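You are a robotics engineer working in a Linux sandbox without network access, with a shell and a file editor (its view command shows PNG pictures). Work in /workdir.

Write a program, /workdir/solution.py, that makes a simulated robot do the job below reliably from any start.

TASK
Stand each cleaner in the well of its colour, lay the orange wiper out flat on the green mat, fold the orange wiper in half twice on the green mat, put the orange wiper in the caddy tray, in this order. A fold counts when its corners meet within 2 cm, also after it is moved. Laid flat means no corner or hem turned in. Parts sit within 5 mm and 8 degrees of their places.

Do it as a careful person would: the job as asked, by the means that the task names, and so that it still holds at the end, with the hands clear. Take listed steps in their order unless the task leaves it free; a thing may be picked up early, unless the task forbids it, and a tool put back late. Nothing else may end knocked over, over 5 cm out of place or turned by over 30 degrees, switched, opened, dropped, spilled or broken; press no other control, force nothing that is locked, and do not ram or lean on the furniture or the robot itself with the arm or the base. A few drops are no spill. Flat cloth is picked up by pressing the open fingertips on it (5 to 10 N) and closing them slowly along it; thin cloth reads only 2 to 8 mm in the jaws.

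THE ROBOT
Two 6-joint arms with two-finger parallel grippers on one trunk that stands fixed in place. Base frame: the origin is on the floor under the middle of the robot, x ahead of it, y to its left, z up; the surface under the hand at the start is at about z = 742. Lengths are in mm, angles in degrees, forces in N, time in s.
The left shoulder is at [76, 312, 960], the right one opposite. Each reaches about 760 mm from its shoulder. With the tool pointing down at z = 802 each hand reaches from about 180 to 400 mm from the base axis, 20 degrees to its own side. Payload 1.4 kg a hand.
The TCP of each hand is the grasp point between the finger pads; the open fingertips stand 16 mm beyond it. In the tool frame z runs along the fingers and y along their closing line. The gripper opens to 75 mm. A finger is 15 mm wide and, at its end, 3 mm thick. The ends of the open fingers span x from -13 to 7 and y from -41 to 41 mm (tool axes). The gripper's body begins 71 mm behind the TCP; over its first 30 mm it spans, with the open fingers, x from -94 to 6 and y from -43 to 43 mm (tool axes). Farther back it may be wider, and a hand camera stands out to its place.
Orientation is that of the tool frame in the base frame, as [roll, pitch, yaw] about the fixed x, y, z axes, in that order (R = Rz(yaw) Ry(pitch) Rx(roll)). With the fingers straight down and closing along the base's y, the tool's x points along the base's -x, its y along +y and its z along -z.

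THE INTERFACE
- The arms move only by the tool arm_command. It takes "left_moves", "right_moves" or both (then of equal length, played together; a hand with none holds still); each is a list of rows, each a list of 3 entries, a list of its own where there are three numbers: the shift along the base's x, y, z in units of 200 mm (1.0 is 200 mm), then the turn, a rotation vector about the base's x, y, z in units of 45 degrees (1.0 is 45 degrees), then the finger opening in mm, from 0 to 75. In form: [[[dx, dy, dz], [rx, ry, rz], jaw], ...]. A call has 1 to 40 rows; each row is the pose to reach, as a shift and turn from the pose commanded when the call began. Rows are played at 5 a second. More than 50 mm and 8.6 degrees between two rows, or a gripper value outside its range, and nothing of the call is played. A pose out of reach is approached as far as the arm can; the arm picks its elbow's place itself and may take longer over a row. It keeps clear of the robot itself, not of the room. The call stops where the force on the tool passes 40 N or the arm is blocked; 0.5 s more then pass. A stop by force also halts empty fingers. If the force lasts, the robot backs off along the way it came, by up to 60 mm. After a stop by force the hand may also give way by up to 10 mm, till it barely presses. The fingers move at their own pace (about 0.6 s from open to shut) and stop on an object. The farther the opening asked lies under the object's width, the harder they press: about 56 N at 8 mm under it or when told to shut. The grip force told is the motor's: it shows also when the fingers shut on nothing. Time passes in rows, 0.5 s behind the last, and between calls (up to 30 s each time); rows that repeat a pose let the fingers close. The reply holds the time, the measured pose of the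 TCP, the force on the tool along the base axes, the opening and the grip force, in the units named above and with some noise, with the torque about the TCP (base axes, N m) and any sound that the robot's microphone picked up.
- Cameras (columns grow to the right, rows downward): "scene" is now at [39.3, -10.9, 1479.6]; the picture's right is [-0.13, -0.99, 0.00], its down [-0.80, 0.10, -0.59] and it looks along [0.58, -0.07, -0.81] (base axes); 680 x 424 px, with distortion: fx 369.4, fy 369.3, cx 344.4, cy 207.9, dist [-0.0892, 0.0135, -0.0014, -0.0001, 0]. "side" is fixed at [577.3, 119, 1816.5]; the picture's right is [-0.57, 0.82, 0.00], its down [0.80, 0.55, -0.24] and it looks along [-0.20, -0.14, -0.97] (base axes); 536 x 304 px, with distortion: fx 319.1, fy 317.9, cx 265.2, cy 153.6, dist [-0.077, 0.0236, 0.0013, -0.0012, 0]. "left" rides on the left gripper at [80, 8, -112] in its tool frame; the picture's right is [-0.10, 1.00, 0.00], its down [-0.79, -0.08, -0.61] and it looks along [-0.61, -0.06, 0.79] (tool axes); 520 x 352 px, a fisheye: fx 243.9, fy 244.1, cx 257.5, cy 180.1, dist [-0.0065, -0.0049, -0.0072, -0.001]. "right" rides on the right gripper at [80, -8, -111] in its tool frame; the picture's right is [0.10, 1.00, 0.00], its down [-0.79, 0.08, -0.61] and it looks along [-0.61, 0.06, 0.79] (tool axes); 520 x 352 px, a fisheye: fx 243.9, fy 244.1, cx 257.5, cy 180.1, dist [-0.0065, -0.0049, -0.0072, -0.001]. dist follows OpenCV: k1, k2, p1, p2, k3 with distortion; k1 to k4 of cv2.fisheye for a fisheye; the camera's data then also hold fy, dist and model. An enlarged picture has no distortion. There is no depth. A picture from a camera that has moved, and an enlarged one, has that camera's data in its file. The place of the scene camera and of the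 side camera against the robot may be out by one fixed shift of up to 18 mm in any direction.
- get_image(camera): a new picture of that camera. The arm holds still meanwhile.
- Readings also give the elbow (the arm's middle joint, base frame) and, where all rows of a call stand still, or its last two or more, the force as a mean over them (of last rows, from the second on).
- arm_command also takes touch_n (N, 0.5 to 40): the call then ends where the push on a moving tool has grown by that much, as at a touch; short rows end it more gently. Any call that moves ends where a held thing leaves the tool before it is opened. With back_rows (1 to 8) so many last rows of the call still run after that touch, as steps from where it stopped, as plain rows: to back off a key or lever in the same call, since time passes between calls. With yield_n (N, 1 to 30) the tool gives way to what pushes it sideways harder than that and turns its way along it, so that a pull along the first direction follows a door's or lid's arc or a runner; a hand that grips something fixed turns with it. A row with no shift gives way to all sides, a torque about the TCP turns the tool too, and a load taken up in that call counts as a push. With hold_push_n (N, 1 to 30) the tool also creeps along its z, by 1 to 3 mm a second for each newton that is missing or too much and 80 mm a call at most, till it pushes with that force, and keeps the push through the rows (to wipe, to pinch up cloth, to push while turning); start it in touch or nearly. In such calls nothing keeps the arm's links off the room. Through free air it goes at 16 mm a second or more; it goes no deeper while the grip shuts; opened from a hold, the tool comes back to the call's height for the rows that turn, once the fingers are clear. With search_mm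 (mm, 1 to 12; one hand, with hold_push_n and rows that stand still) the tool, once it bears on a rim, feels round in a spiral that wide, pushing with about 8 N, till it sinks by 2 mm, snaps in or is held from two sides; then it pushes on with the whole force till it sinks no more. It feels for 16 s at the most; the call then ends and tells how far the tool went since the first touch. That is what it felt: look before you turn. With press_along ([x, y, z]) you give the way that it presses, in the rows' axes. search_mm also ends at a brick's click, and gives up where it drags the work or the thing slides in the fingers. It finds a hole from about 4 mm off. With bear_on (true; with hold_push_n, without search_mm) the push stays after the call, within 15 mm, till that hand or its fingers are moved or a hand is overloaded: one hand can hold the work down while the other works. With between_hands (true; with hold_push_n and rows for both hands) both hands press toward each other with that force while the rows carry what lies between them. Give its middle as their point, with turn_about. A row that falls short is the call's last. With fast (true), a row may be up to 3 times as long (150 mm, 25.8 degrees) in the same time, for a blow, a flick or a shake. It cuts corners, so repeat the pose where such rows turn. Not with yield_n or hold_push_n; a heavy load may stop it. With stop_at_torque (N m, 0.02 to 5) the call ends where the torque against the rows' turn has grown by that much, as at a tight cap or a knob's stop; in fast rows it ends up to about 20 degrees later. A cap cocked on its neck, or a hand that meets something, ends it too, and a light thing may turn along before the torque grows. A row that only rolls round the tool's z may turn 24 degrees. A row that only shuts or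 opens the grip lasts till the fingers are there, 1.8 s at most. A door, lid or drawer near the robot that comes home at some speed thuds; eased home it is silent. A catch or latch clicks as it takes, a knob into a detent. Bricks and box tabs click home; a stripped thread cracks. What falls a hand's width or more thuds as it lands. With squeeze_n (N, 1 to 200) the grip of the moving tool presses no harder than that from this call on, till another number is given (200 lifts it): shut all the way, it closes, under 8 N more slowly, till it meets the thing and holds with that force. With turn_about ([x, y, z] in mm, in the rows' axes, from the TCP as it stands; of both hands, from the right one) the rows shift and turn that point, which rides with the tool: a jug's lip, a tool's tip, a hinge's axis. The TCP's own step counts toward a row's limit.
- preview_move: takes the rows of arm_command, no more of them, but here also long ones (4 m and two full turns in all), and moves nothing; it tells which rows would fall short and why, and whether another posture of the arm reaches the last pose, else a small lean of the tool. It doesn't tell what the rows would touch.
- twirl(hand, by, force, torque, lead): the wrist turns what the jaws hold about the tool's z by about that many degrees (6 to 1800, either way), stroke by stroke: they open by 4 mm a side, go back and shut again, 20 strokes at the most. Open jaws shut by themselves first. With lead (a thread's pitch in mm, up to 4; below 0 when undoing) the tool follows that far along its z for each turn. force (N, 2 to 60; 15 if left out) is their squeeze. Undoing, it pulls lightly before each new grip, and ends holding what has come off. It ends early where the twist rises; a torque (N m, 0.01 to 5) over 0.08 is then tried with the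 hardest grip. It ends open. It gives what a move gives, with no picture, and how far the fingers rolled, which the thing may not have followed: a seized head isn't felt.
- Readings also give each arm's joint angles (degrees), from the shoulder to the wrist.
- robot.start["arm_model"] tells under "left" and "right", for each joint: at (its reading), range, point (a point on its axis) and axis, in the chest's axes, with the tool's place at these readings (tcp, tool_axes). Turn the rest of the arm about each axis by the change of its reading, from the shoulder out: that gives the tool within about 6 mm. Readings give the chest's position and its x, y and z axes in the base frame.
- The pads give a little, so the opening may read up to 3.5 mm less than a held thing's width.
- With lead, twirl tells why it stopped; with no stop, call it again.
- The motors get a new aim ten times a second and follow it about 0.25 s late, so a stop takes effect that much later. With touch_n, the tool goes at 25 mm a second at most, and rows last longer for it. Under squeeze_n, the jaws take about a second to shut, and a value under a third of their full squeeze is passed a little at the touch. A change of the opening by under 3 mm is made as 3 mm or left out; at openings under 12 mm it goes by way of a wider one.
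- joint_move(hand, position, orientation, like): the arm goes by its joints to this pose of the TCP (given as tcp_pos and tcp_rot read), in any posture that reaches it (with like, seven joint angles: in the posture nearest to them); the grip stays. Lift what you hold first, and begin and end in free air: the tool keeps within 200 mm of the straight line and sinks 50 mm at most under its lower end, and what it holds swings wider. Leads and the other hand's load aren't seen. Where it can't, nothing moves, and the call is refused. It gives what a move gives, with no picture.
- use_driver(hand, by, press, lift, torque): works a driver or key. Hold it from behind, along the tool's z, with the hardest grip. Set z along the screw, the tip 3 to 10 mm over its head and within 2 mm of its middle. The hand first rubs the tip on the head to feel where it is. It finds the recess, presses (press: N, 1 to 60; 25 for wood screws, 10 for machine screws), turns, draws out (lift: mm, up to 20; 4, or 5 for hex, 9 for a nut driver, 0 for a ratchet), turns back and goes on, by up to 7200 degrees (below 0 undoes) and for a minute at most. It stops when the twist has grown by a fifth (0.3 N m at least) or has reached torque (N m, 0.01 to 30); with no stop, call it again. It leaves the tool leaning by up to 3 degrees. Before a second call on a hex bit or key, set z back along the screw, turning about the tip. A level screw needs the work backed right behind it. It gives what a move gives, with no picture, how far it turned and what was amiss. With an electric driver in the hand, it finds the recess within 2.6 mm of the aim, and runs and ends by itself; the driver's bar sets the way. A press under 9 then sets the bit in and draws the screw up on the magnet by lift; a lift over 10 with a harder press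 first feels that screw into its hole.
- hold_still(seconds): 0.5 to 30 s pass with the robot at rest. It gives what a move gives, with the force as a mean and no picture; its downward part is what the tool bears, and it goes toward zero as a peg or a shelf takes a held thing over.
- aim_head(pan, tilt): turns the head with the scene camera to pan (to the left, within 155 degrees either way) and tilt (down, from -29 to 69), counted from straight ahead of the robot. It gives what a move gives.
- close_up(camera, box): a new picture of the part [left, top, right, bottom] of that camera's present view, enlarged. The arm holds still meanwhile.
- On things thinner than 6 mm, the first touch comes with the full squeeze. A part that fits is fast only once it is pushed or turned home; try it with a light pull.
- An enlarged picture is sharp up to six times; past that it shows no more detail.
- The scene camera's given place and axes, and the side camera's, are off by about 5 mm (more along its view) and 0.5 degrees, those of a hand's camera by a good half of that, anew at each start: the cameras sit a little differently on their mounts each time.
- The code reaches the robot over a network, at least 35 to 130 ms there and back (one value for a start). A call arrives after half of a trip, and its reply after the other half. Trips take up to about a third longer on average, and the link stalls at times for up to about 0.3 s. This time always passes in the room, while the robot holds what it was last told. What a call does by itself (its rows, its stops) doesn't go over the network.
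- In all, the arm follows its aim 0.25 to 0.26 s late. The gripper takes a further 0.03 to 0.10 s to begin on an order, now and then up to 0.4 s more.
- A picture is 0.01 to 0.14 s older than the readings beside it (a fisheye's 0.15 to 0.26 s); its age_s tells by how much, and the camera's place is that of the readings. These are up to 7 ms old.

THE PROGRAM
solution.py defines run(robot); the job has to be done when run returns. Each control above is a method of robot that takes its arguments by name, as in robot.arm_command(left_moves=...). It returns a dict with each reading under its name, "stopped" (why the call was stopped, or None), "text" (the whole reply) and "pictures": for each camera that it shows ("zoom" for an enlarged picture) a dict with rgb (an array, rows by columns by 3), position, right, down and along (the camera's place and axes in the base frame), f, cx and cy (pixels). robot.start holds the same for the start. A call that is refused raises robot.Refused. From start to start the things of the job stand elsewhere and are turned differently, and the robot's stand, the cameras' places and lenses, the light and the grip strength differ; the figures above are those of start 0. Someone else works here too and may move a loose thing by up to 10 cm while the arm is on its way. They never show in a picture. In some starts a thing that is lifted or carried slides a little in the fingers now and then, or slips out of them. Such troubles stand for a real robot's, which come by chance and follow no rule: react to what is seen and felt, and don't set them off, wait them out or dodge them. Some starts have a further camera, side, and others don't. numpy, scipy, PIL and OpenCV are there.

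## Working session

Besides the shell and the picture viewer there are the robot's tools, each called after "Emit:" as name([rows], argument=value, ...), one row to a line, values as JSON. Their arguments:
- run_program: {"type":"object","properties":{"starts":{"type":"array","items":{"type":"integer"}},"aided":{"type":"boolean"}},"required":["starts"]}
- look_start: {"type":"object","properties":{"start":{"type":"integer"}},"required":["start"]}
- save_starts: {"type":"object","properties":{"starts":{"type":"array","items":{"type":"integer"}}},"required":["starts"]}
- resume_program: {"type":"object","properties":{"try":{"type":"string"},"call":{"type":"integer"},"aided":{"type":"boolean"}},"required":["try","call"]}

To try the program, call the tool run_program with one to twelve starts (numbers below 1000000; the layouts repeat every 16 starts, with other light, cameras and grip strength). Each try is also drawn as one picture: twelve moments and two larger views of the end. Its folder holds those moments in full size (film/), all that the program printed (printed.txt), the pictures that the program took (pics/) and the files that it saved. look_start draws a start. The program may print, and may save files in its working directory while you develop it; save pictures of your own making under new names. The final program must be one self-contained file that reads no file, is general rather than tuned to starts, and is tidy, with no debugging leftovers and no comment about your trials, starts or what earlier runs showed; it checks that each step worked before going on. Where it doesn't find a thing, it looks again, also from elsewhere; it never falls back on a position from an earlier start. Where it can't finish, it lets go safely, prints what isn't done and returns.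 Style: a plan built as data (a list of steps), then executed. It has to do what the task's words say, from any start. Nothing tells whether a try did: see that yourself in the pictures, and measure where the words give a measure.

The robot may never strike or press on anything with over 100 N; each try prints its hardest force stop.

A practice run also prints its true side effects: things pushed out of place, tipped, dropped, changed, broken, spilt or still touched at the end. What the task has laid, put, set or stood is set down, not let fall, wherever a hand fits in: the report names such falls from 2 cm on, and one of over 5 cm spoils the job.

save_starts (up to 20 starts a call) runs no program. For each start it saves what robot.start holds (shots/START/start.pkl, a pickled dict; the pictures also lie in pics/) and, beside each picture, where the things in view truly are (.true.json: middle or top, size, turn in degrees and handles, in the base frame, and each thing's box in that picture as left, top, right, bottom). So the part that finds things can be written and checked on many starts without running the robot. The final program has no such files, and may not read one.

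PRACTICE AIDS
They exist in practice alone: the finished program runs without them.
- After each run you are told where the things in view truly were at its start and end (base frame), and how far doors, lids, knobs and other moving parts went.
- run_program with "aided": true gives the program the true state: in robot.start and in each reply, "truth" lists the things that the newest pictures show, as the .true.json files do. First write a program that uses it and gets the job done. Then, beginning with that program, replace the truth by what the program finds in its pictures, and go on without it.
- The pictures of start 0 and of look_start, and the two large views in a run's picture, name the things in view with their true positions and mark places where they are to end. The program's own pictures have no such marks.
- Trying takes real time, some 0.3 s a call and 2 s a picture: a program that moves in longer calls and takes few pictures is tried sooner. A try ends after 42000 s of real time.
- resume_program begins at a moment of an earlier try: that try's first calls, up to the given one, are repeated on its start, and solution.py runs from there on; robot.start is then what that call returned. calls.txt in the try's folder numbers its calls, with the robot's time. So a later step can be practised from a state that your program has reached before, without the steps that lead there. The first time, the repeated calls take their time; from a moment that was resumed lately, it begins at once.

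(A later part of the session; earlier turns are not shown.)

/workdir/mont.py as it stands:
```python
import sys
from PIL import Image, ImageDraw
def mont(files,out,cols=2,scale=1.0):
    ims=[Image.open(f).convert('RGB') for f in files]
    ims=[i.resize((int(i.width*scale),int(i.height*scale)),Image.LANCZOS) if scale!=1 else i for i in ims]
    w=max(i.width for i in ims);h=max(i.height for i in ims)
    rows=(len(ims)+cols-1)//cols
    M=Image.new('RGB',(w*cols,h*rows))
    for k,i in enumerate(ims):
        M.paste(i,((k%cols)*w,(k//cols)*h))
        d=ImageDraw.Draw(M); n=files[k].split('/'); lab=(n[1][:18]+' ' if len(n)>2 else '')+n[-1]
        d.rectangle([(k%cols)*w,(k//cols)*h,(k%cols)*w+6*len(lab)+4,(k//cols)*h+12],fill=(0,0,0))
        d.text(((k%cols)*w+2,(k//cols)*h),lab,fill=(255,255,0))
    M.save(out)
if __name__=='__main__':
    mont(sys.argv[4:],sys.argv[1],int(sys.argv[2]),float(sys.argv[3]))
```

```bash
cd /workdir && cat src/30_vision.py src/40_bench.py src/60_cloth.py
```

```text
# ------------------------------------------------------------------- seeing

# Hue from, hue to, least saturation and least brightness.
COLOURS = {"mat": (80, 185, 0.12, 0.14), "orange": (15, 36, 0.5, 0.14), "red": (-15, 15, 0.6, 0.14),
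           "blue": (195, 235, 0.45, 0.14), "green": (105, 160, 0.48, 0.14), "yellow": (35.5, 58, 0.52, 0.26)}


def hsv(rgb):
    shape = rgb.shape
    return cv2.cvtColor(np.float32(rgb).reshape(-1, 1, 3) / 255, cv2.COLOR_RGB2HSV).reshape(shape)


def coloured(rgb, colour):
    low, high, saturation, brightness = COLOURS[colour]
    hue, sat, value = np.moveaxis(hsv(rgb), -1, 0)
    return (abs(wrap(hue - (low + high) / 2)) < (high - low) / 2) & (sat > saturation) & (value > brightness)


def mask_of(picture, colour):
    smooth = cv2.GaussianBlur(np.float32(picture.rgb), (0, 0), 0.8)
    return ndimage.binary_opening(coloured(smooth, colour))


def largest(mask):
    labels, count = ndimage.label(mask)
    return labels == 1 + np.argmax(np.bincount(labels.ravel(), minlength=count + 2)[1:])


def outline(mask):
    contours = cv2.findContours(np.uint8(mask), cv2.RETR_EXTERNAL, cv2.CHAIN_APPROX_NONE)[0]
    return max(contours, key=len)[:, 0].astype(float) if contours else np.zeros((0, 2))


def mat_border(picture):
    """Pixels on the line between the mat and the bare table."""
    border = outline(largest(mask_of(picture, "mat")))
    if len(border) < 100:
        return border[:0]
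    normal = leftward(unit(np.roll(border, -3, axis=0) - np.roll(border, 3, axis=0)))
    across = border[:, None] + normal[:, None] * np.arange(-4, 4.1, 0.25)[:, None]
    rgb = sample(picture.rgb, across)
    grey = rgb.mean(axis=-1)
    dark, light = grey[:, :4].mean(axis=1), grey[:, -4:].mean(axis=1)
    good = (light > dark + 35) & (rgb[:, -1, 2] > 0.72 * light) & picture.inside(border, 5)
    share = np.clip((grey - dark[:, None]) / np.maximum(light - dark, 1)[:, None], 0, 1)
    return (border + normal * (4.125 - 0.25 * share.sum(axis=1))[:, None])[good]


def mat_misfit(origin, rays, centre, yaw):
    """By what angle, in mrad, each ray misses the border of the mat."""
    place = strike(origin, rays, MAT_Z)
    offset, axis = place - centre, toward(yaw)
    miss = np.maximum(abs(offset @ axis), abs(offset @ leftward(axis))) - MAT_SIZE / 2
    return 1000 * miss / length(at_height(place, MAT_Z) - origin)


def robust_fit(misses, start, scales, prior=lambda x: (), weight=1.0):
    """Least squares in which misses beyond each of the scales in turn count less and less."""
    def residuals(x, scale):
        miss = misses(x)
        return vec(weight * scale * np.sign(miss) * np.sqrt(np.log1p((miss / scale) ** 2)), prior(x))

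    for scale in scales:
        start = optimize.least_squares(residuals, start, args=(scale,), x_scale="jac", max_nfev=40).x
    return start


def finger_end(brightness, near):
    """The pixel place of the topmost point of the dark finger that ends near this pixel."""
    grid = near + np.stack(np.meshgrid(np.arange(-22, 22.1, 0.25), np.arange(-20, 32.1, 0.25)), axis=-1)
    patch = sample(brightness, grid)
    dark = np.percentile(patch, 6)
    finger = largest(patch < dark + 0.35 * (np.percentile(patch, 55) - dark))
    return grid[finger][:12].mean(axis=0)


# ---------------------------------------------------------------- the bench

class Bench:
    """What is known about the things on the table, and safe ways among them."""

    TILTS = [at_height(tilt * toward(way), 0) for tilt in (0, 5, 10, 15, 21, 28, 35, 42, 50, 58, 66, 75, 85)
             for way in np.arange(0, 360, 20 if tilt else 360)]
    SWIVELS = np.outer((-70, -50, -35, -20, -10, 0, 10, 20, 35, 50, 70), UP)
    BENDS = (turn(TILTS)[:, None] @ turn(SWIVELS)).reshape(-1, 3, 3)
    BEND_COST = np.hypot(length(TILTS)[:, None], 1.3 * length(SWIVELS)).ravel()

    # Other people's things, from the middle of the mat: how far ahead and to the left, half the size, and the top.
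    NEIGHBOURS = {"test box": (315, 890, (150, 400), 850), "contactor": (315, 960, (170, 400), 925),
                  "test chart": (350, 890, (110, 400), 1400), "shirts": (14, -800, (135, 405), 825)}

    def __init__(self, rig):
        self.rig = rig
        self.mat, self.mat_yaw = None, 0.0
        self.things = dict(ROBOT_BODY)

    def on_mat(self, ahead, left):
        axis = toward(self.mat_yaw)
        return self.mat + np.multiply.outer(ahead, axis) + np.multiply.outer(left, leftward(axis))

    def obstacles(self, but=()):
        return [thing for name, thing in self.things.items() if name not in but]

    def cheapest(self, poses, cost, opening, walls=(), gap=12.0):
        """Of an array of poses, the one of least cost that leaves a gap to everything, or None."""
        body = gripper_points(opening)
        order = np.argsort(cost)[:np.isfinite(cost).sum()]
        for part in np.split(order, np.arange(8, len(order), 64)):
            some = Pose(poses.pos[part], poses.rot[part])
            clear = np.minimum(clearance(some, body, [*self.obstacles(), *walls]),
                               clearance(some, body[body[:, 2] < -35], [TABLE]))
            if np.any(clear > gap):
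                return Pose(*(field[np.argmax(clear > gap)] for field in some))
        return None

    def aloft(self, hand, tip, rot, room=9.0, walls=(), opening=20, after=None):
        """A pose with the fingertips at a point, turned from rot, and from the pose before, as little as can be."""
        poses = tip_pose(tip, self.BENDS @ rot)
        cost = self.BEND_COST + 15 * np.maximum(room - self.rig.arms[hand].room(poses), 0)
        if after is not None:
            cost = cost + 0.7 * length(turn_between(after.rot, poses.rot))
        cost[cost > cost.min() + 120] = np.inf
        pose = (self.cheapest(poses, cost, opening, walls) or self.cheapest(poses, cost, opening, walls, gap=4)
                or self.cheapest(poses, cost, opening, gap=4))
        if pose is None:
            raise Trouble(f"the {hand} hand has no room at {np.round(tip)}")
        return pose

    def risk(self, poses, body, but):
        """How little room each of an array of poses leaves to the things on the table."""
        return np.maximum(28 - clearance(poses, body, self.obstacles(but)), 0) ** 2

    def way_up(self, hand, pose, height, body, but):
        """The pose at a height to which a straight way from this pose is the safest, and its risk."""
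        arm, rise = self.rig.arms[hand], height - tip_of(pose)[2]
        if rise <= 0:
            return pose, 0.0
        shifts = at_height([back * toward(arm.bearing(pose.pos) + 180 + swerve) for swerve in (0, -45, 45)
                            for back in (0, 30, 60, 100, 140, 190, 240, -40, -80)], rise)
        ways = Pose(pose.pos + shifts[:, None] * np.linspace(0.125, 1, 8)[:, None], pose.rot)
        reached = arm.room(ways).min(axis=1) > min(arm.room(pose), 5) - 1
        if not reached.any():
            return self.aloft(hand, at_height(tip_of(pose), height), pose.rot, 4), 300.0
        risk = (self.risk(Pose(ways.pos[reached], pose.rot), body, but).sum(axis=1)
                + 0.3 * length(shifts[reached, :2]))
        return shifted(pose, shifts[reached][np.argmin(risk)]), risk.min()

    def route(self, hand, goal, load=(), but=()):
        """Waypoints that lead up, across and down to the goal, clear of everything."""
        arm, now = self.rig.arms[hand], self.rig.pose(hand)
        body = np.vstack([gripper_points(60), *load])
        best = np.inf, None
        for height in range(820, 1011, 20):
            (first, up), (last, down) = (self.way_up(hand, pose, height, body, but) for pose in (now, goal))
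            for draw in (0, 35, 70, 115, 170):
                across = arm.swing_to(first, last, draw)
                way = stacked(across[:-1])
                lacks = np.maximum([30 - clearance(way, body, [TABLE]), 5 * (3 - arm.room(way))], 0) ** 2
                risk = 2 * (self.risk(way, body, but).sum() + lacks.sum()) + up + down + height - 820 + draw / 2
                if risk < best[0]:
                    best = risk, [first] + across + [goal]
                if best[0] <= height - 800 + draw / 2:
                    break
            if best[0] <= height - 800:
                break
        return best[1]

    def travel(self, goals, jaws=None):
        """Bring the hands to their goals, one after the other."""
        rig = self.rig
        for hand, goal in goals.items():
            self.things["other hand"] = Cloud(placed(rig.pose(OTHER[hand]), gripper_points(rig.jaw[OTHER[hand]])))
            route = self.route(hand, goal)
            del self.things["other hand"]
            rig.move({hand: route}, jaws=jaws)

    def park(self, *hands):
        """Raise the hands and draw them aside, out of the scene camera's way."""
        self.travel({hand: Pose(vec(300, 490 * SIDE[hand], 960), tool(0, 0)) for hand in hands})

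    def find_mat(self):
        """Turn the head to the mat, find its place and level the scene camera on it."""
        rig = self.rig
        picture = Picture(rig.lenses["scene"])
        for pan in (None, 0, -35, 35):
            if pan is not None:
                rig.call("aim_head", pan=pan, tilt=58)
                picture = rig.look("scene")
            border = mat_border(picture)
            if len(border) > 100:
                break
        else:
            raise Trouble("the green mat is not to be seen")
        rough = np.median(picture.places(border, MAT_Z), axis=0)
        rig.call("aim_head", pan=float(heading(rough + [100, 100])), tilt=58)
        picture = rig.look("scene")
        rays = picture.rays(mat_border(picture))
        centre, _, yaw = cv2.minAreaRect(np.float32(strike(picture.pos, rays, MAT_Z)))

        def misses(x):
            return mat_misfit(picture.pos + UP * x[3], rays @ turn(vec(x[4:], 0)).T, x[:2], x[2])

        x = robust_fit(misses, vec(centre, wrap(yaw, 90), 0, 0, 0), (20, 1.5), lambda x: vec(x[3] / 30, x[4:] * 3))
        if np.median(abs(misses(x))) > 1.5:
            raise Trouble("the green mat does not have the outline it should")
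        self.mat, self.mat_yaw = x[:2], x[2]
        rig.scene_error = Pose(UP * x[3], turn(vec(x[4:], 0)))
        for name, (ahead, left, half, top) in self.NEIGHBOURS.items():
            self.things[name] = Block(self.on_mat(ahead, left), self.mat_yaw, half, TABLE_Z, top)

    def true_arm(self, hand):
        """Find how far a hand lies from its readings, by its camera's views of the mat and of its own fingers."""
        rig, arm, views, brightness = self.rig, self.rig.arms[hand], [], 0
        for swerve, lean, height in ((55, 25, 930), (35, -5, 990), (5, 32, 935), (-10, 0, 930),
                                     (-35, 25, 990), (-60, 0, 950)):
            azimuth = arm.bearing(self.mat) + swerve * SIDE[hand]
            back = min((height - 640) * np.tan(np.radians(lean + 24)) - 90, 160)
            spot = self.mat - back * toward(azimuth)
            spot[0] = np.clip(spot[0], 270 + lean, 450)
            self.travel({hand: self.aloft(hand, at_height(spot, height), tool(azimuth, lean))}, {hand: 75})
            picture = Picture(rig.call("get_image", camera=hand)["pictures"][hand])
            brightness = np.maximum(brightness, picture.rgb.max(axis=-1))
            border = mat_border(picture)[::3]
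            if len(border) > 40:
                views.append((rig.reading(hand), rig.mount(hand, picture), picture.rays(border) @ picture.rot))
        if len(views) < 3:
            raise Trouble(f"the {hand} hand's camera does not show the mat")
        picture.pos, picture.rot = mount = rig.mount(hand, picture)
        ends = np.array([vec(5, side * (rig.width(hand) / 2 + 2.5), 16) for side in (-1, 1)])
        seen = np.array([finger_end(brightness, near) for near in picture.pixels(ends)])
        KEEP('calib_' + hand, dict(views=views, brightness=brightness, picture=picture.__dict__, ends=ends, seen=seen, mat=self.mat, yaw=self.mat_yaw))

        def misses(x):
            arm.errors = Arm.USUAL_ERRORS + x * Arm.ERROR_SPREAD
            cameras = [(arm.camera(read, mount), rays) for read, mount, rays in views]
            return vec(*[mat_misfit(eye.pos, rays @ eye.rot.T, self.mat, self.mat_yaw) for eye, rays in cameras])

        def prior(x):
            errors = x * Arm.ERROR_SPREAD
            picture.pos, picture.rot = mount.pos + errors[14:], turn(errors[11:14]) @ mount.rot
            return vec(x, (picture.pixels(ends) - seen).ravel() / 0.7)

        x = robust_fit(misses, np.zeros(len(Arm.ERROR_SPREAD)), (60, 15, 4), prior, weight=1 / 12)
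        LOG(hand, len(views), 'errors', x, np.median(abs(misses(x))))
        if np.median(abs(misses(x))) > 4:
            raise Trouble(f"the {hand} hand's pictures do not agree with its readings")
        self.park(hand)


# ---------------------------------------------------------------- the wiper

# A pinch: its spot, the wished heading of the closing line and its tolerance, and the opening. With sweep 0 the
# fingers meet at the spot; with 1 the finger that the heading points to stays there and the other comes to it.
Hold = namedtuple("Hold", "spot across play opening sweep roll", defaults=(56, 0, 0))
Stance = namedtuple("Stance", "pose opening shift")


class Outline:
    """The wiper's outline on the table, anticlockwise, a point every 2 mm."""

    def __init__(self, points):
        points = ndimage.gaussian_filter1d(points, 1.0, axis=0, mode="wrap")
        if cv2.contourArea(np.float32(points), True) < 0:
            points = points[::-1]
        closed = np.vstack([points, points[:1]])
        walked = np.cumsum(vec(0, length(np.diff(closed, axis=0))))
        steps = np.arange(0, walked[-1], 2.0)
        self.points = np.stack([np.interp(steps, walked, closed[:, k]) for k in (0, 1)], axis=-1)
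        self.share = cv2.contourArea(np.float32(self.points)) / WIPER_SIZE ** 2
        self.middle = self.points.mean(axis=0)
        self.bend = self.turning(15)

    def __getitem__(self, k):
        return self.points[k % len(self.points)]

    def turning(self, span):
        """By how many degrees the outline turns at each of its points."""
        k = np.arange(len(self.points))
        return wrap(heading(self[k + span] - self[k]) - heading(self[k] - self[k - span]))

    def inward(self, k):
        return unit(leftward(unit(self[k + 18] - self[k]) - unit(self[k - 18] - self[k])))

    def vertex(self, k):
        """Where the two hems that end near point k meet, and the ways in which they leave it."""
        (a, onward), (b, backward) = [self.line(k + way * np.arange(6, 28)) for way in (1, -1)]
        meet = a + onward * ((b - a) @ leftward(backward)) / (onward @ leftward(backward) or 1e-9)
        return (meet if length(meet - self[k]) < 8 else self[k]), onward, backward

    def line(self, indices):
        points = self[indices]
        way = np.linalg.svd(points - points.mean(axis=0))[2][0]
        return points.mean(axis=0), way * np.sign(way @ (points[-1] - points[0]))

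    def corners(self):
        """The places where the outline comes to a point, each with how far it is from a clean right angle."""
        peaks = (self.bend == ndimage.maximum_filter1d(self.bend, 25, mode="wrap")) & (self.bend > 45)
        flaw = 0.6 * abs(self.bend - 90) + 0.7 * np.maximum(65 - self.turning(5), 0)
        return [(k, flaw[k]) for k in np.flatnonzero(peaks)]

    def straight_from(self, k, way):
        """The far end of the nearly straight stretch that runs from point k one way, and its worth."""
        best = (-np.inf, k)
        for count in range(40, 175):
            end = (k + way * count) % len(self.points)
            chord = self[end] - self[k]
            bulge = abs((self[k + way * np.arange(count)] - self[k]) @ leftward(unit(chord))).max()
            if length(chord) > WIPER_SIZE + 12 or bulge > 36:
                break
            best = max(best, (length(chord) - 4 * bulge + 0.6 * min(self.bend[end], 90), end))
        return best[::-1]


class Wiper:
    """Handling of the orange wiper."""

    def __init__(self, bench):
        self.bench, self.rig = bench, bench.rig
        self.last_held = []

    def outline(self, tag="outline"):
        area = at_height(self.bench.on_mat(vec(-215, -215, 260, 260), vec(-380, 260, -380, 260)), MAT_Z)
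        picture = self.rig.look_at("scene", area)
        points = picture.places(outline(largest(mask_of(picture, "orange"))), MAT_Z + 3)
        if len(points) < 40:
            raise Trouble("the wiper is not to be seen")
        shape = Outline(points)
        SEEN(self, picture, tag, shape.points)
        return shape

    def stance(self, hand, hold, walls=()):
        """The way, nearest to the one wished for, to set both fingertips on the table; or None."""
        azimuths, leans = (grid.ravel() for grid in np.meshgrid(np.arange(-180, 180, 5.0), np.arange(-40, 61, 5.0)))
        off = wrap(azimuths + 90 - hold.across, 180)
        centres = hold.spot - hold.sweep * hold.opening / 2 * toward(hold.across + off)
        rolls = turn(at_height(-hold.roll * leftward(toward(hold.across + off)), 0))
        poses = tip_pose(at_height(centres, MAT_Z + 2), rolls @ tool(azimuths, leans))
        room = self.rig.arms[hand].room(poses)
        cost = (abs(off) * 10 / hold.play + 1.5 * np.maximum(abs(off) - hold.play, 0) + 0.5 * abs(leans)
                + 0.1 * abs(azimuths + 45 * SIDE[hand]) + 3 * np.maximum(12 - room, 0))
        pose = self.bench.cheapest(poses, np.where(room > 4, cost, np.inf), hold.opening, walls)
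        return pose and Stance(pose, hold.opening, at_height(hold.spot - tip_of(pose)[:2], 0))

    def stances(self, holds):
        walls = walls_between({hand: hold.spot for hand, hold in holds.items()})
        found = {hand: self.stance(hand, hold, walls[hand]) for hand, hold in holds.items()}
        return found if all(found.values()) else None

    def pinch(self, stances):
        """Press the open fingertips on the cloth, shut them and lift a little; tell which hands have cloth."""
        rig = self.rig
        self.bench.travel({hand: shifted(stance.pose, 26 * UP) for hand, stance in stances.items()},
                          {hand: stance.opening for hand, stance in stances.items()})
        rig.settle({hand: shifted(stance.pose, 13 * UP) for hand, stance in stances.items()}, within=2.5)
        rig.stand({hand: [stance.opening] * 8 for hand, stance in stances.items()}, hold_push_n=6, press_along=[0, 0, -1])
        for hand in stances: HAND(hand, f'down {tip_of(stances[hand].pose)}')
        self.floor = {hand: rig.tip(hand)[2] for hand in stances}
        for _ in range(3):
            jaws = {hand: rig.width(hand) * vec(np.linspace(1, 0, 8), 0, 0) for hand in stances}
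            tracks = {hand: [shifted(rig.reading(hand), stance.shift * (jaws[hand][0] - jaw) / stance.opening)
                             for jaw in jaws[hand]] for hand, stance in stances.items()}
            if not rig.play(tracks, jaws, hold_push_n=6, press_along=[0, 0, -1]):
                break
        for hand in stances: HAND(hand, 'shut')
        rig.try_move({hand: shifted(rig.pose(hand), 30 * UP) for hand in stances}, step=15)
        for hand in stances: HAND(hand, 'up')
        return self.holding(stances)

    def holding(self, hands=HANDS):
        return [hand for hand in hands if self.rig.jaw[hand] == 0 and self.rig.width(hand) > 1.0]

    def carry(self, paths, azimuths=None, step=36):
        """Lead the fingertips along their paths, turning the hands to these azimuths on the first leg."""
        rig = self.rig
        first = {hand: heading(-leftward(rig.pose(hand).rot[:2, 1])) for hand in paths}
        last = {**first, **(azimuths or {})}
        points = {hand: np.vstack([rig.tip(hand), *path]) for hand, path in paths.items()}
        routes = {hand: [] for hand in paths}
        for leg in range(len(next(iter(paths.values())))):
            count = int(max(length(way[leg + 1] - way[leg]) for way in points.values()) / 70) + 1
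            for share in np.arange(1, count + 1) / count:
                tips = {hand: way[leg] + share * (way[leg + 1] - way[leg]) for hand, way in points.items()}
                for hand, walls in walls_between(tips).items():
                    azimuth = last[hand] if leg else first[hand] + share * (last[hand] - first[hand])
                    routes[hand].append(self.bench.aloft(hand, tips[hand], tool(azimuth, 0), walls=walls, opening=4,
                                                         after=(routes[hand] or [rig.pose(hand)])[-1]))
        rig.move(routes, step)

    def let_go(self, hands, opening=40):
        self.last_held = [self.rig.tip(hand)[:2] for hand in hands]
        self.rig.stand(dict.fromkeys(hands, [opening / 2, opening]))
        self.bench.park(*hands)

    def stretch(self):
        """Draw the hands apart till the cloth between them is taut; tell how far apart they are then."""
        rig = self.rig
        for rows in (8, 20, 20):
            before = rig.tip("right")
            rig.stand({"right": [0] * rows}, hold_push_n=3, press_along=unit(at_height(before - rig.tip("left"), 0)).tolist())
            gap = length(rig.tip("right") - rig.tip("left"))
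            LOG('stretch', length(rig.tip("right") - before), 'gap', gap)
            if length(rig.tip("right") - before) < 2.2 * rows or gap > 380 or len(self.holding()) < 2:
                break
        return gap
```

```bash
cd /workdir && cat dev/devtools.py dev/setup.py dev/expK.py dev/cfg.py dev/last.sh; ls runs/022_start8 runs/022_start8/my; cat runs/022_start8/dev.log
```

```text
# ================================================================ DEV ONLY
import pickle as _pickle, time as _time, os as _os
from PIL import Image as _Image
np.set_printoptions(precision=1, suppress=True, linewidth=200)
_DEV = dict(n=0, rig=None, t0=_time.time(), pics=0)
def LOG(*a):
    rig = _DEV['rig']
    with open('dev.log', 'a') as f:
        print(f"[{_DEV['n']} t{rig.state['t']:.0f}]" if rig else '', *[round(float(x), 1) if isinstance(x, (float, np.floating)) else x for x in a], file=f)
def TRUTH(name):
    return _DEV.setdefault('truth', {}).get(name)
def CLOTH(tag=''):
    t = TRUTH('orange wiper')
    if t: LOG(tag, 'CLOTH', np.array(t['own_corners']).astype(int).tolist(), 'top', t['top_z'], 'open', str(t['lies_open']))
    return t
def HAND(h, tag=''):
    rig = _DEV['rig']; s = rig.state
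    LOG(tag, h, 'tip', rig.tip(h), 'az', heading(-leftward(rig.pose(h).rot[:2, 1])), 'lean', np.degrees(np.arcsin(-rig.pose(h).rot[2, 0])), 'F', s[h + '_ft_force'], 'w', s[h + '_width'], s[h + '_gripper_force'])
def SHOT(pic, tag, marks=(), lines=(), extra=None):
    _os.makedirs('my', exist_ok=True); _DEV['pics'] += 1
    name = f"my/{_DEV['pics']:03d}_{tag}"
    im = np.ascontiguousarray(pic.rgb.copy())
    for l in lines:
        cv2.polylines(im, [np.int32(pic.pixels(l).round())], False, (0, 255, 255), 1)
    for m in marks:
        cv2.drawMarker(im, tuple(int(v) for v in pic.pixels(np.asarray(m, float)).round()), (0, 0, 255), cv2.MARKER_CROSS, 9, 1)
    _Image.fromarray(im).save(name + '.jpg', quality=88)
    rig = _DEV['rig']
    _pickle.dump(dict(pic={k: v for k, v in pic.__dict__.items() if k != 'rgb'}, png=cv2.imencode('.png', pic.rgb)[1], truth=dict(_DEV.get('truth', {})), n=_DEV['n'],
                      poses={h: tuple(rig.pose(h)) for h in HANDS}, widths={h: rig.width(h) for h in HANDS}, extra=_plain(extra)), open(name + '.pkl', 'wb'))
def SEEN(w, picture, tag, border):
    t = TRUTH('orange wiper'); m = TRUTH('green mat')
    d = vec(w.bench.mat - m['top'][:2], 0) if m else 0
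    SHOT(picture, tag, marks=[vec(c) + d for c in t['own_corners']] if t else [], extra=dict(border=border, mat=w.bench.mat, yaw=w.bench.mat_yaw))
    if t: LOG(tag, 'corners', (np.array(t['own_corners']) + d).round().astype(int).tolist(), 'top', t['top_z'], 'open', str(t['lies_open']), 'area', str(round(cv2.contourArea(np.float32(border)) / 9e4, 2)))
def _plain(x):
    if isinstance(x, dict): return {k: _plain(v) for k, v in x.items()}
    if isinstance(x, (list, tuple)): return [_plain(v) for v in x]
    if isinstance(x, Picture): return _plain(x.__dict__)
    return x
def KEEP(name, data): _pickle.dump(_plain(data), open(name + '.pkl', 'wb'))
START = int(_os.getcwd().split('start')[-1].split('_')[0]) if 'start' in _os.getcwd() else 0
_call = Rig.call
def _devcall(self, control, **k):
    _DEV['rig'] = self
    for t in self.state.get('truth', []): _DEV.setdefault('truth', {})[t['name']] = t
    r = _call(self, control, **k); _DEV['n'] += 1
    for t in r.get('truth', []): _DEV.setdefault('truth', {})[t['name']] = t
    if r.get('stopped'): LOG('  stop:', r['stopped'][:150])
    known = ('t:', 'left_', 'right_', 'left joints allow', 'right joints allow', 'chest', 'head pan', 'taken', 'stopped')
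    odd = [l for l in r['text'].split('\n') if l and not l.startswith(known) and 'it has an f' not in l]
    if odd: LOG('  text:', ' | '.join(odd)[:300])
    return r
Rig.call = _devcall
def MARK(spots):
    import glob
    f = sorted(glob.glob('my/*.pkl'))[-1]; d = _pickle.load(open(f, 'rb')); d['extra']['spots'] = [np.array(s) for s in spots]; _pickle.dump(d, open(f, 'wb'))
def ERR(bench, cleaner, rod):
    t = TRUTH(cleaner.name); m = TRUTH('green mat')
    if not (t and m and rod): return ''
    return f"err {rod.top + rod.axis * cleaner.height / 2 - t['centre'] - vec(bench.mat - m['top'][:2], 0)} tilt {t['tilt']}"

def setup(robot):
    rig = Rig(robot); bench = Bench(rig); w = Wiper(bench)
    if 'green mat' not in _DEV.get('truth', {}):
        for t in robot.start.get('truth', []): _DEV.setdefault('truth', {})[t['name']] = t
    bench.park(*HANDS); bench.find_mat(); LOG('mat', bench.mat, bench.mat_yaw, rig.scene_error.pos, TRUTH('green mat')['top'])
    d = bench.mat - TRUTH('green mat')['top'][:2]
    bench.things.update(caddy=Block(bench.on_mat(-35, 325), 0, (131, 100), 740, 778), pen=Post(bench.on_mat(65, 250), 10, 854), shirt=Post(bench.on_mat(14, -521), 125, 820))
    for n in ('contact cleaner can', 'alcohol bottle', 'swab tube', 'grease pen'):
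        t = TRUTH(n)
        if t: bench.things[n] = Post(vec(t['centre'][:2]) + d, t['size'][0] / 2, t['foot_top_z'][1])
    for h in HANDS: bench.true_arm(h)
    save(rig, bench)
    return rig, bench, w

def save(rig, bench):
    _pickle.dump(dict(errors={h: rig.arms[h].errors for h in HANDS}, scene=tuple(rig.scene_error), mat=bench.mat, yaw=bench.mat_yaw, things={k: (type(v).__name__, tuple(v)) for k, v in bench.things.items()}, truth=_DEV['truth']), open('state.pkl', 'wb'))

def restore(robot, folder):
    for cam in ('scene', 'left', 'right'):
        r = robot.get_image(camera=cam); robot.start.setdefault('pictures', {})[cam] = r['pictures'][cam]
        robot.start.update({k: v for k, v in r.items() if k != 'pictures'})
    rig = Rig(robot); bench = Bench(rig); w = Wiper(bench); s = _pickle.load(open(folder + '/state.pkl', 'rb'))
    for h in HANDS: rig.arms[h].errors = s['errors'][h]
    rig.scene_error = Pose(*s['scene']); bench.mat, bench.mat_yaw = s['mat'], s['yaw']; _DEV['truth'] = s['truth']; _DEV['rig'] = rig
    bench.things = {k: globals()[n](*v) for k, (n, v) in s['things'].items()}
    return rig, bench, w

def run(robot):
    try: run2(robot)
    except Trouble as e:
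        LOG('TROUBLE', e)
        for h in HANDS: HAND(h, 'end')
    except Exception:
        import traceback; LOG('CRASH', traceback.format_exc()); print('CRASH')

def TC(bench): return np.array(TRUTH('orange wiper')['own_corners']) + vec(bench.mat - TRUTH('green mat')['top'][:2], 0)
def DIST(tag, bench):
    c = TC(bench); LOG(tag, 'C', c.round().astype(int).tolist(), 'd', [int(length(c[i] - c[j])) for i, j in ((0, 1), (1, 2), (2, 3), (3, 0), (0, 2), (1, 3))], 'top', TRUTH('orange wiper')['top_z'])

def quad(shape):
    """corners anticlockwise: near right, far right, far left, near left"""
    yaw = wrap(cv2.minAreaRect(np.float32(shape.points))[2], 90)
    normals = toward(yaw + vec(180, 270, 0, 90)); out = shape.points @ normals.T
    side = np.argmax(out - out.max(axis=0), axis=1); lines = []
    for k in range(4):
        p = shape.points[side == k]; t = p @ leftward(normals[k]); p = p[abs(t - (t.max() + t.min()) / 2) < 0.42 * np.ptp(t)]
        vx, vy, x, y = cv2.fitLine(np.float32(p), cv2.DIST_L1, 0, .01, .01).ravel(); n = vec(-vy, vx); lines.append((n, n @ vec(x, y)))
    return np.array([np.linalg.solve([lines[k][0], lines[(k + 1) % 4][0]], [lines[k][1], lines[(k + 1) % 4][1]]) for k in range(4)])


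def lead(w, legs, step=30):
    """legs: list of {hand: (tip, wished rot)}"""
    rig = w.rig; routes = {h: [] for h in legs[0]}
    last = {h: Pose(rig.tip(h), rig.pose(h).rot) for h in routes}
    for leg in legs:
        leg = {h: Pose(*p) for h, p in leg.items()}
        count = 1 + int(max(max(length(leg[h].pos - last[h].pos) / 70, length(turn_between(last[h].rot, leg[h].rot)) / 20) for h in leg))
        for share in np.arange(1, count + 1) / count:
            now = {h: between(last[h], leg[h], share) for h in leg}
            for h, walls in walls_between({h: p.pos for h, p in now.items()}).items():
                routes[h].append(w.bench.aloft(h, now[h].pos, now[h].rot, walls=walls, opening=4, after=(routes[h] or [rig.pose(h)])[-1]))
        last = leg
    rig.move(routes, step)

def peek(w, hand, tag='mid'):
    rig, bench = w.rig, w.bench
    SHOT(rig.look_at('scene', at_height(bench.on_mat(vec(-200, 200), vec(-260, 260)), 760)), tag); SHOT(rig.look(hand), tag); DIST(tag, bench)

def double(w, holds, ends, way, swivel=0, tilt=35, low=14, apart=0):
    rig, bench = w.rig, w.bench
    st = w.stances(holds); MARK([h.spot for h in holds.values()])
    if not st: raise Trouble('no stance')
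    held = w.pinch(st); LOG('held', held, [rig.width(h) for h in holds])
    if len(held) < len(holds): raise Trouble('miss')
    rots = {h: rig.pose(h).rot for h in holds}; first = list(holds)[-1]
    rots = {h: turn(vec(-apart * leftward(toward(holds[h].across)), 0)) @ rots[h] for h in holds}
    lead(w, [{h: (at_height(holds[h].spot, MAT_Z + 165), rots[h]) for h in holds}], 22)
    peek(w, first, 'hang')
    def leg(back, z, t): return {h: (at_height(ends[h] - back * way, MAT_Z + z), turn(vec(t * leftward(way), 0)) @ turn(swivel * UP) @ rots[h]) for h in holds}
    lead(w, [leg(215, 150, 0)])
    lead(w, [leg(150, 108, 0.2 * tilt), leg(100, 66, .6 * tilt)], 24); peek(w, first)
    lead(w, [leg(40, low + 8, tilt), leg(0, low, tilt)], 20); peek(w, first, 'end')
    w.let_go(list(holds), 30)

def run2(robot):
    rig, bench, w = restore(robot, FOLDER)
    for name, (ahead, left, half, top) in bench.NEIGHBOURS.items(): bench.things[name] = Block(bench.on_mat(ahead, left), 0, half, TABLE_Z, top)
    for c in CLEANERS: bench.things['seat ' + c.name] = Post(bench.on_mat(64, 327 + c.seat), c.radius, 744 + c.height)
    if STAGE <= 1:
        q = quad(w.outline('flat')); LOG('quad', q.round().tolist()); DIST('flat', bench)
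        a, b = (q[0] + q[1]) / 2, (q[2] + q[3]) / 2; u = unit(b - a); half = length(b - a) / 2 - 10
        double(w, {'left': Hold(b - 10 * u, heading(u) + 90, 8, 52), 'right': Hold(a + 10 * u, heading(u) + 90, 8, 52)},
               {h: bench.on_mat(-70, SIDE[h] * half) for h in HANDS}, vec(-1, 0))
    if STAGE <= 2:
        q = quad(w.outline('half')); LOG('quad', q.round().tolist()); DIST('half', bench)
        a, b = (q[0] + q[3]) / 2, (q[1] + q[2]) / 2; u = unit(b - a); half = (length(b - a) - 22 - DEPTH) / 2
        double(w, {'left': Hold(a + 22 * u, heading(u), 8, 40, 1, ROLL), 'right': Hold(b - DEPTH * u, heading(-u), 8, DEPTH + 16, 1, ROLL)},
               {h: bench.on_mat(-10 - SIDE[h] * half, 130) for h in HANDS}, vec(0, 1), tilt=25, apart=8)
    q = quad(w.outline('quarter')); LOG('quad', q.round().tolist()); DIST('quarter', bench)
FOLDER='/workdir/runs/013_start8'; STAGE=2; DEPTH=30; ROLL=6
#!/bin/bash
cd /workdir; R=$(ls -d runs/* | tail -1); echo $R; cut -c1-170 $R/dev.log | grep -v " up \| corners"; rm -f v/m.png; python mont.py v/m.png ${1:-4} ${2:-0.6} $R/my/*.jpg
runs/022_start8:
calls.txt
dev.log
film
film.png
my
pics
printed.txt
solution.py

runs/022_start8/my:
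001_half.jpg
001_half.pkl
[1 t318] half corners [[414, -232, 757], [417, 60, 754], [411, 62, 753], [415, -233, 743]] top 757.0 open 0.52 area 0.47
[1 t318] quad [[270.0, -233.0], [414.0, -231.0], [418.0, 60.0], [272.0, 61.0]]
[1 t318] half C [[414, -232, 757], [417, 60, 754], [411, 62, 753], [415, -233, 743]] d [292, 6, 295, 14, 294, 293] top 757.0
[2 t322]   text: right hand out of reach, approached as far as the arm can: row 14 (row 14: the arm would meet the other arm; short by 29.0 mm and 5.0 degrees)
[2 t322] TROUBLE a move ended early: the left hand fell short
[2 t322] end left tip [346.  -18.5 840.2] az -78.5 lean 0.3 F [-3.6, 4.7, -0.6] w 39.5 0.1
[2 t322] end right tip [ 431.2 -174.1  848.4] az 73.0 lean -0.5 F [-3.3, -0.6, -0.2] w 45.6 0.1
```

Emit:
resume_program(try="021_start8", call=160, aided=true)

```text
start 8: the program ran to its end; ended at 334 s after 10 calls; force stops 0; side effects: wiper is still touched; picture: runs/023_start8/film.png
truly, at the start (base frame, mm): contact cleaner can middle [688.0, 130.0, 802.0], turned 134.0 degrees; alcohol bottle middle [607.0, 212.0, 790.0], turned -26.0 degrees; swab tube middle [502.0, 162.0, 785.0], turned -116.0 degrees; grease pen middle [617.0, 310.0, 795.0], turned -88.0 degrees; orange wiper middle [334.0, -63.0, 764.0], its own corners [[382.0, 26.0, 750.0], [389.0, -71.0, 743.0], [308.0, -124.0, 743.0], [319.0, 15.0, 789.0]], 21% lying open; green mat top [360.0, -95.0, 742.0], turned 90.0 degrees; caddy tray top [294.0, 230.0, 744.0], turned 90.0 degrees; cleaning caddy middle [325.0, 230.0, 759.0], turned -90.0 degrees; black plug middle [422.0, 407.0, 746.0], turned -90.0 degrees; black lead middle [294.0, 431.0, 743.0]; black plug middle [422.0, 455.0, 746.0], turned -90.0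 degrees; blue plug middle [422.0, 509.0, 746.0], turned -90.0 degrees; blue lead middle [294.0, 533.0, 743.0]; blue plug middle [422.0, 557.0, 746.0], turned -90.0 degrees; brown plug middle [422.0, 611.0, 746.0], turned -90.0 degrees; brown lead middle [294.0, 635.0, 743.0]
truly, at the end (base frame, mm): contact cleaner can middle [688.0, 130.0, 802.0], turned 134.0 degrees; alcohol bottle middle [607.0, 212.0, 790.0], turned -26.0 degrees; swab tube middle [502.0, 162.0, 785.0], turned -116.0 degrees; grease pen middle [617.0, 310.0, 795.0], turned -88.0 degrees; orange wiper middle [354.0, -97.0, 750.0], its own corners [[431.0, -225.0, 762.0], [437.0, 17.0, 743.0], [423.0, 38.0, 748.0], [422.0, -235.0, 743.0]], 46% lying open; green mat top [360.0, -95.0, 742.0], turned 90.0 degrees; caddy tray top [294.0, 230.0, 744.0], turned 90.0 degrees; cleaning caddy middle [325.0, 230.0, 759.0], turned -90.0 degrees
```

```bash
cd /workdir && dev/last.sh 4 0.55; cat runs/023_start8/calls.txt | tail -12 | cut -c1-200
```

```text
runs/023_start8
[1 t318] quad [[270.0, -233.0], [414.0, -232.0], [418.0, 60.0], [272.0, 61.0]]
[1 t318] half C [[414, -232, 757], [417, 60, 754], [411, 62, 753], [415, -233, 743]] d [292, 6, 295, 14, 294, 293] top 757.0
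[5 t330] down [273.2 -86.  744. ] left tip [272.4 -84.4 744.7] az -90.2 lean -0.1 F [-0.6, -1.5, 6.8] w 39.5 0.1
[5 t330] down [409.2 -85.8 744. ] right tip [410.4 -86.3 748. ] az 90.2 lean 0.0 F [-0.1, 1.5, 7.9] w 45.6 0.0
[6 t333] shut left tip [283.9 -83.  743.3] az -89.6 lean -0.6 F [-6.9, 3.5, 6.2] w 0.0 42.9
[6 t333] shut right tip [405.9 -83.1 747.9] az 91.6 lean 0.5 F [5.5, 1.5, 8.7] w 3.8 9.9
[7 t334] held ['right'] [0.0, 1.9]
[7 t334] TROUBLE miss
[7 t334] end left tip [291.4 -85.3 765.6] az -89.9 lean -0.1 F [0.1, 0.2, -2.3] w 0.0 43.4
[7 t334] end right tip [388.4 -88.8 771.7] az 90.5 lean -0.1 F [0.6, -0.1, -1.9] w 1.9 55.8
159 318.1 s arm_command
160 318.2 s close_up
161 318.4 s get_image
162 318.5 s get_image
163 318.6 s get_image
164 318.7 s close_up
165 323.0 s arm_command
166 326.6 s arm_command
167 327.9 s arm_command
168 330.1 s arm_command
169 332.7 s arm_command
170 334.1 s arm_command
```

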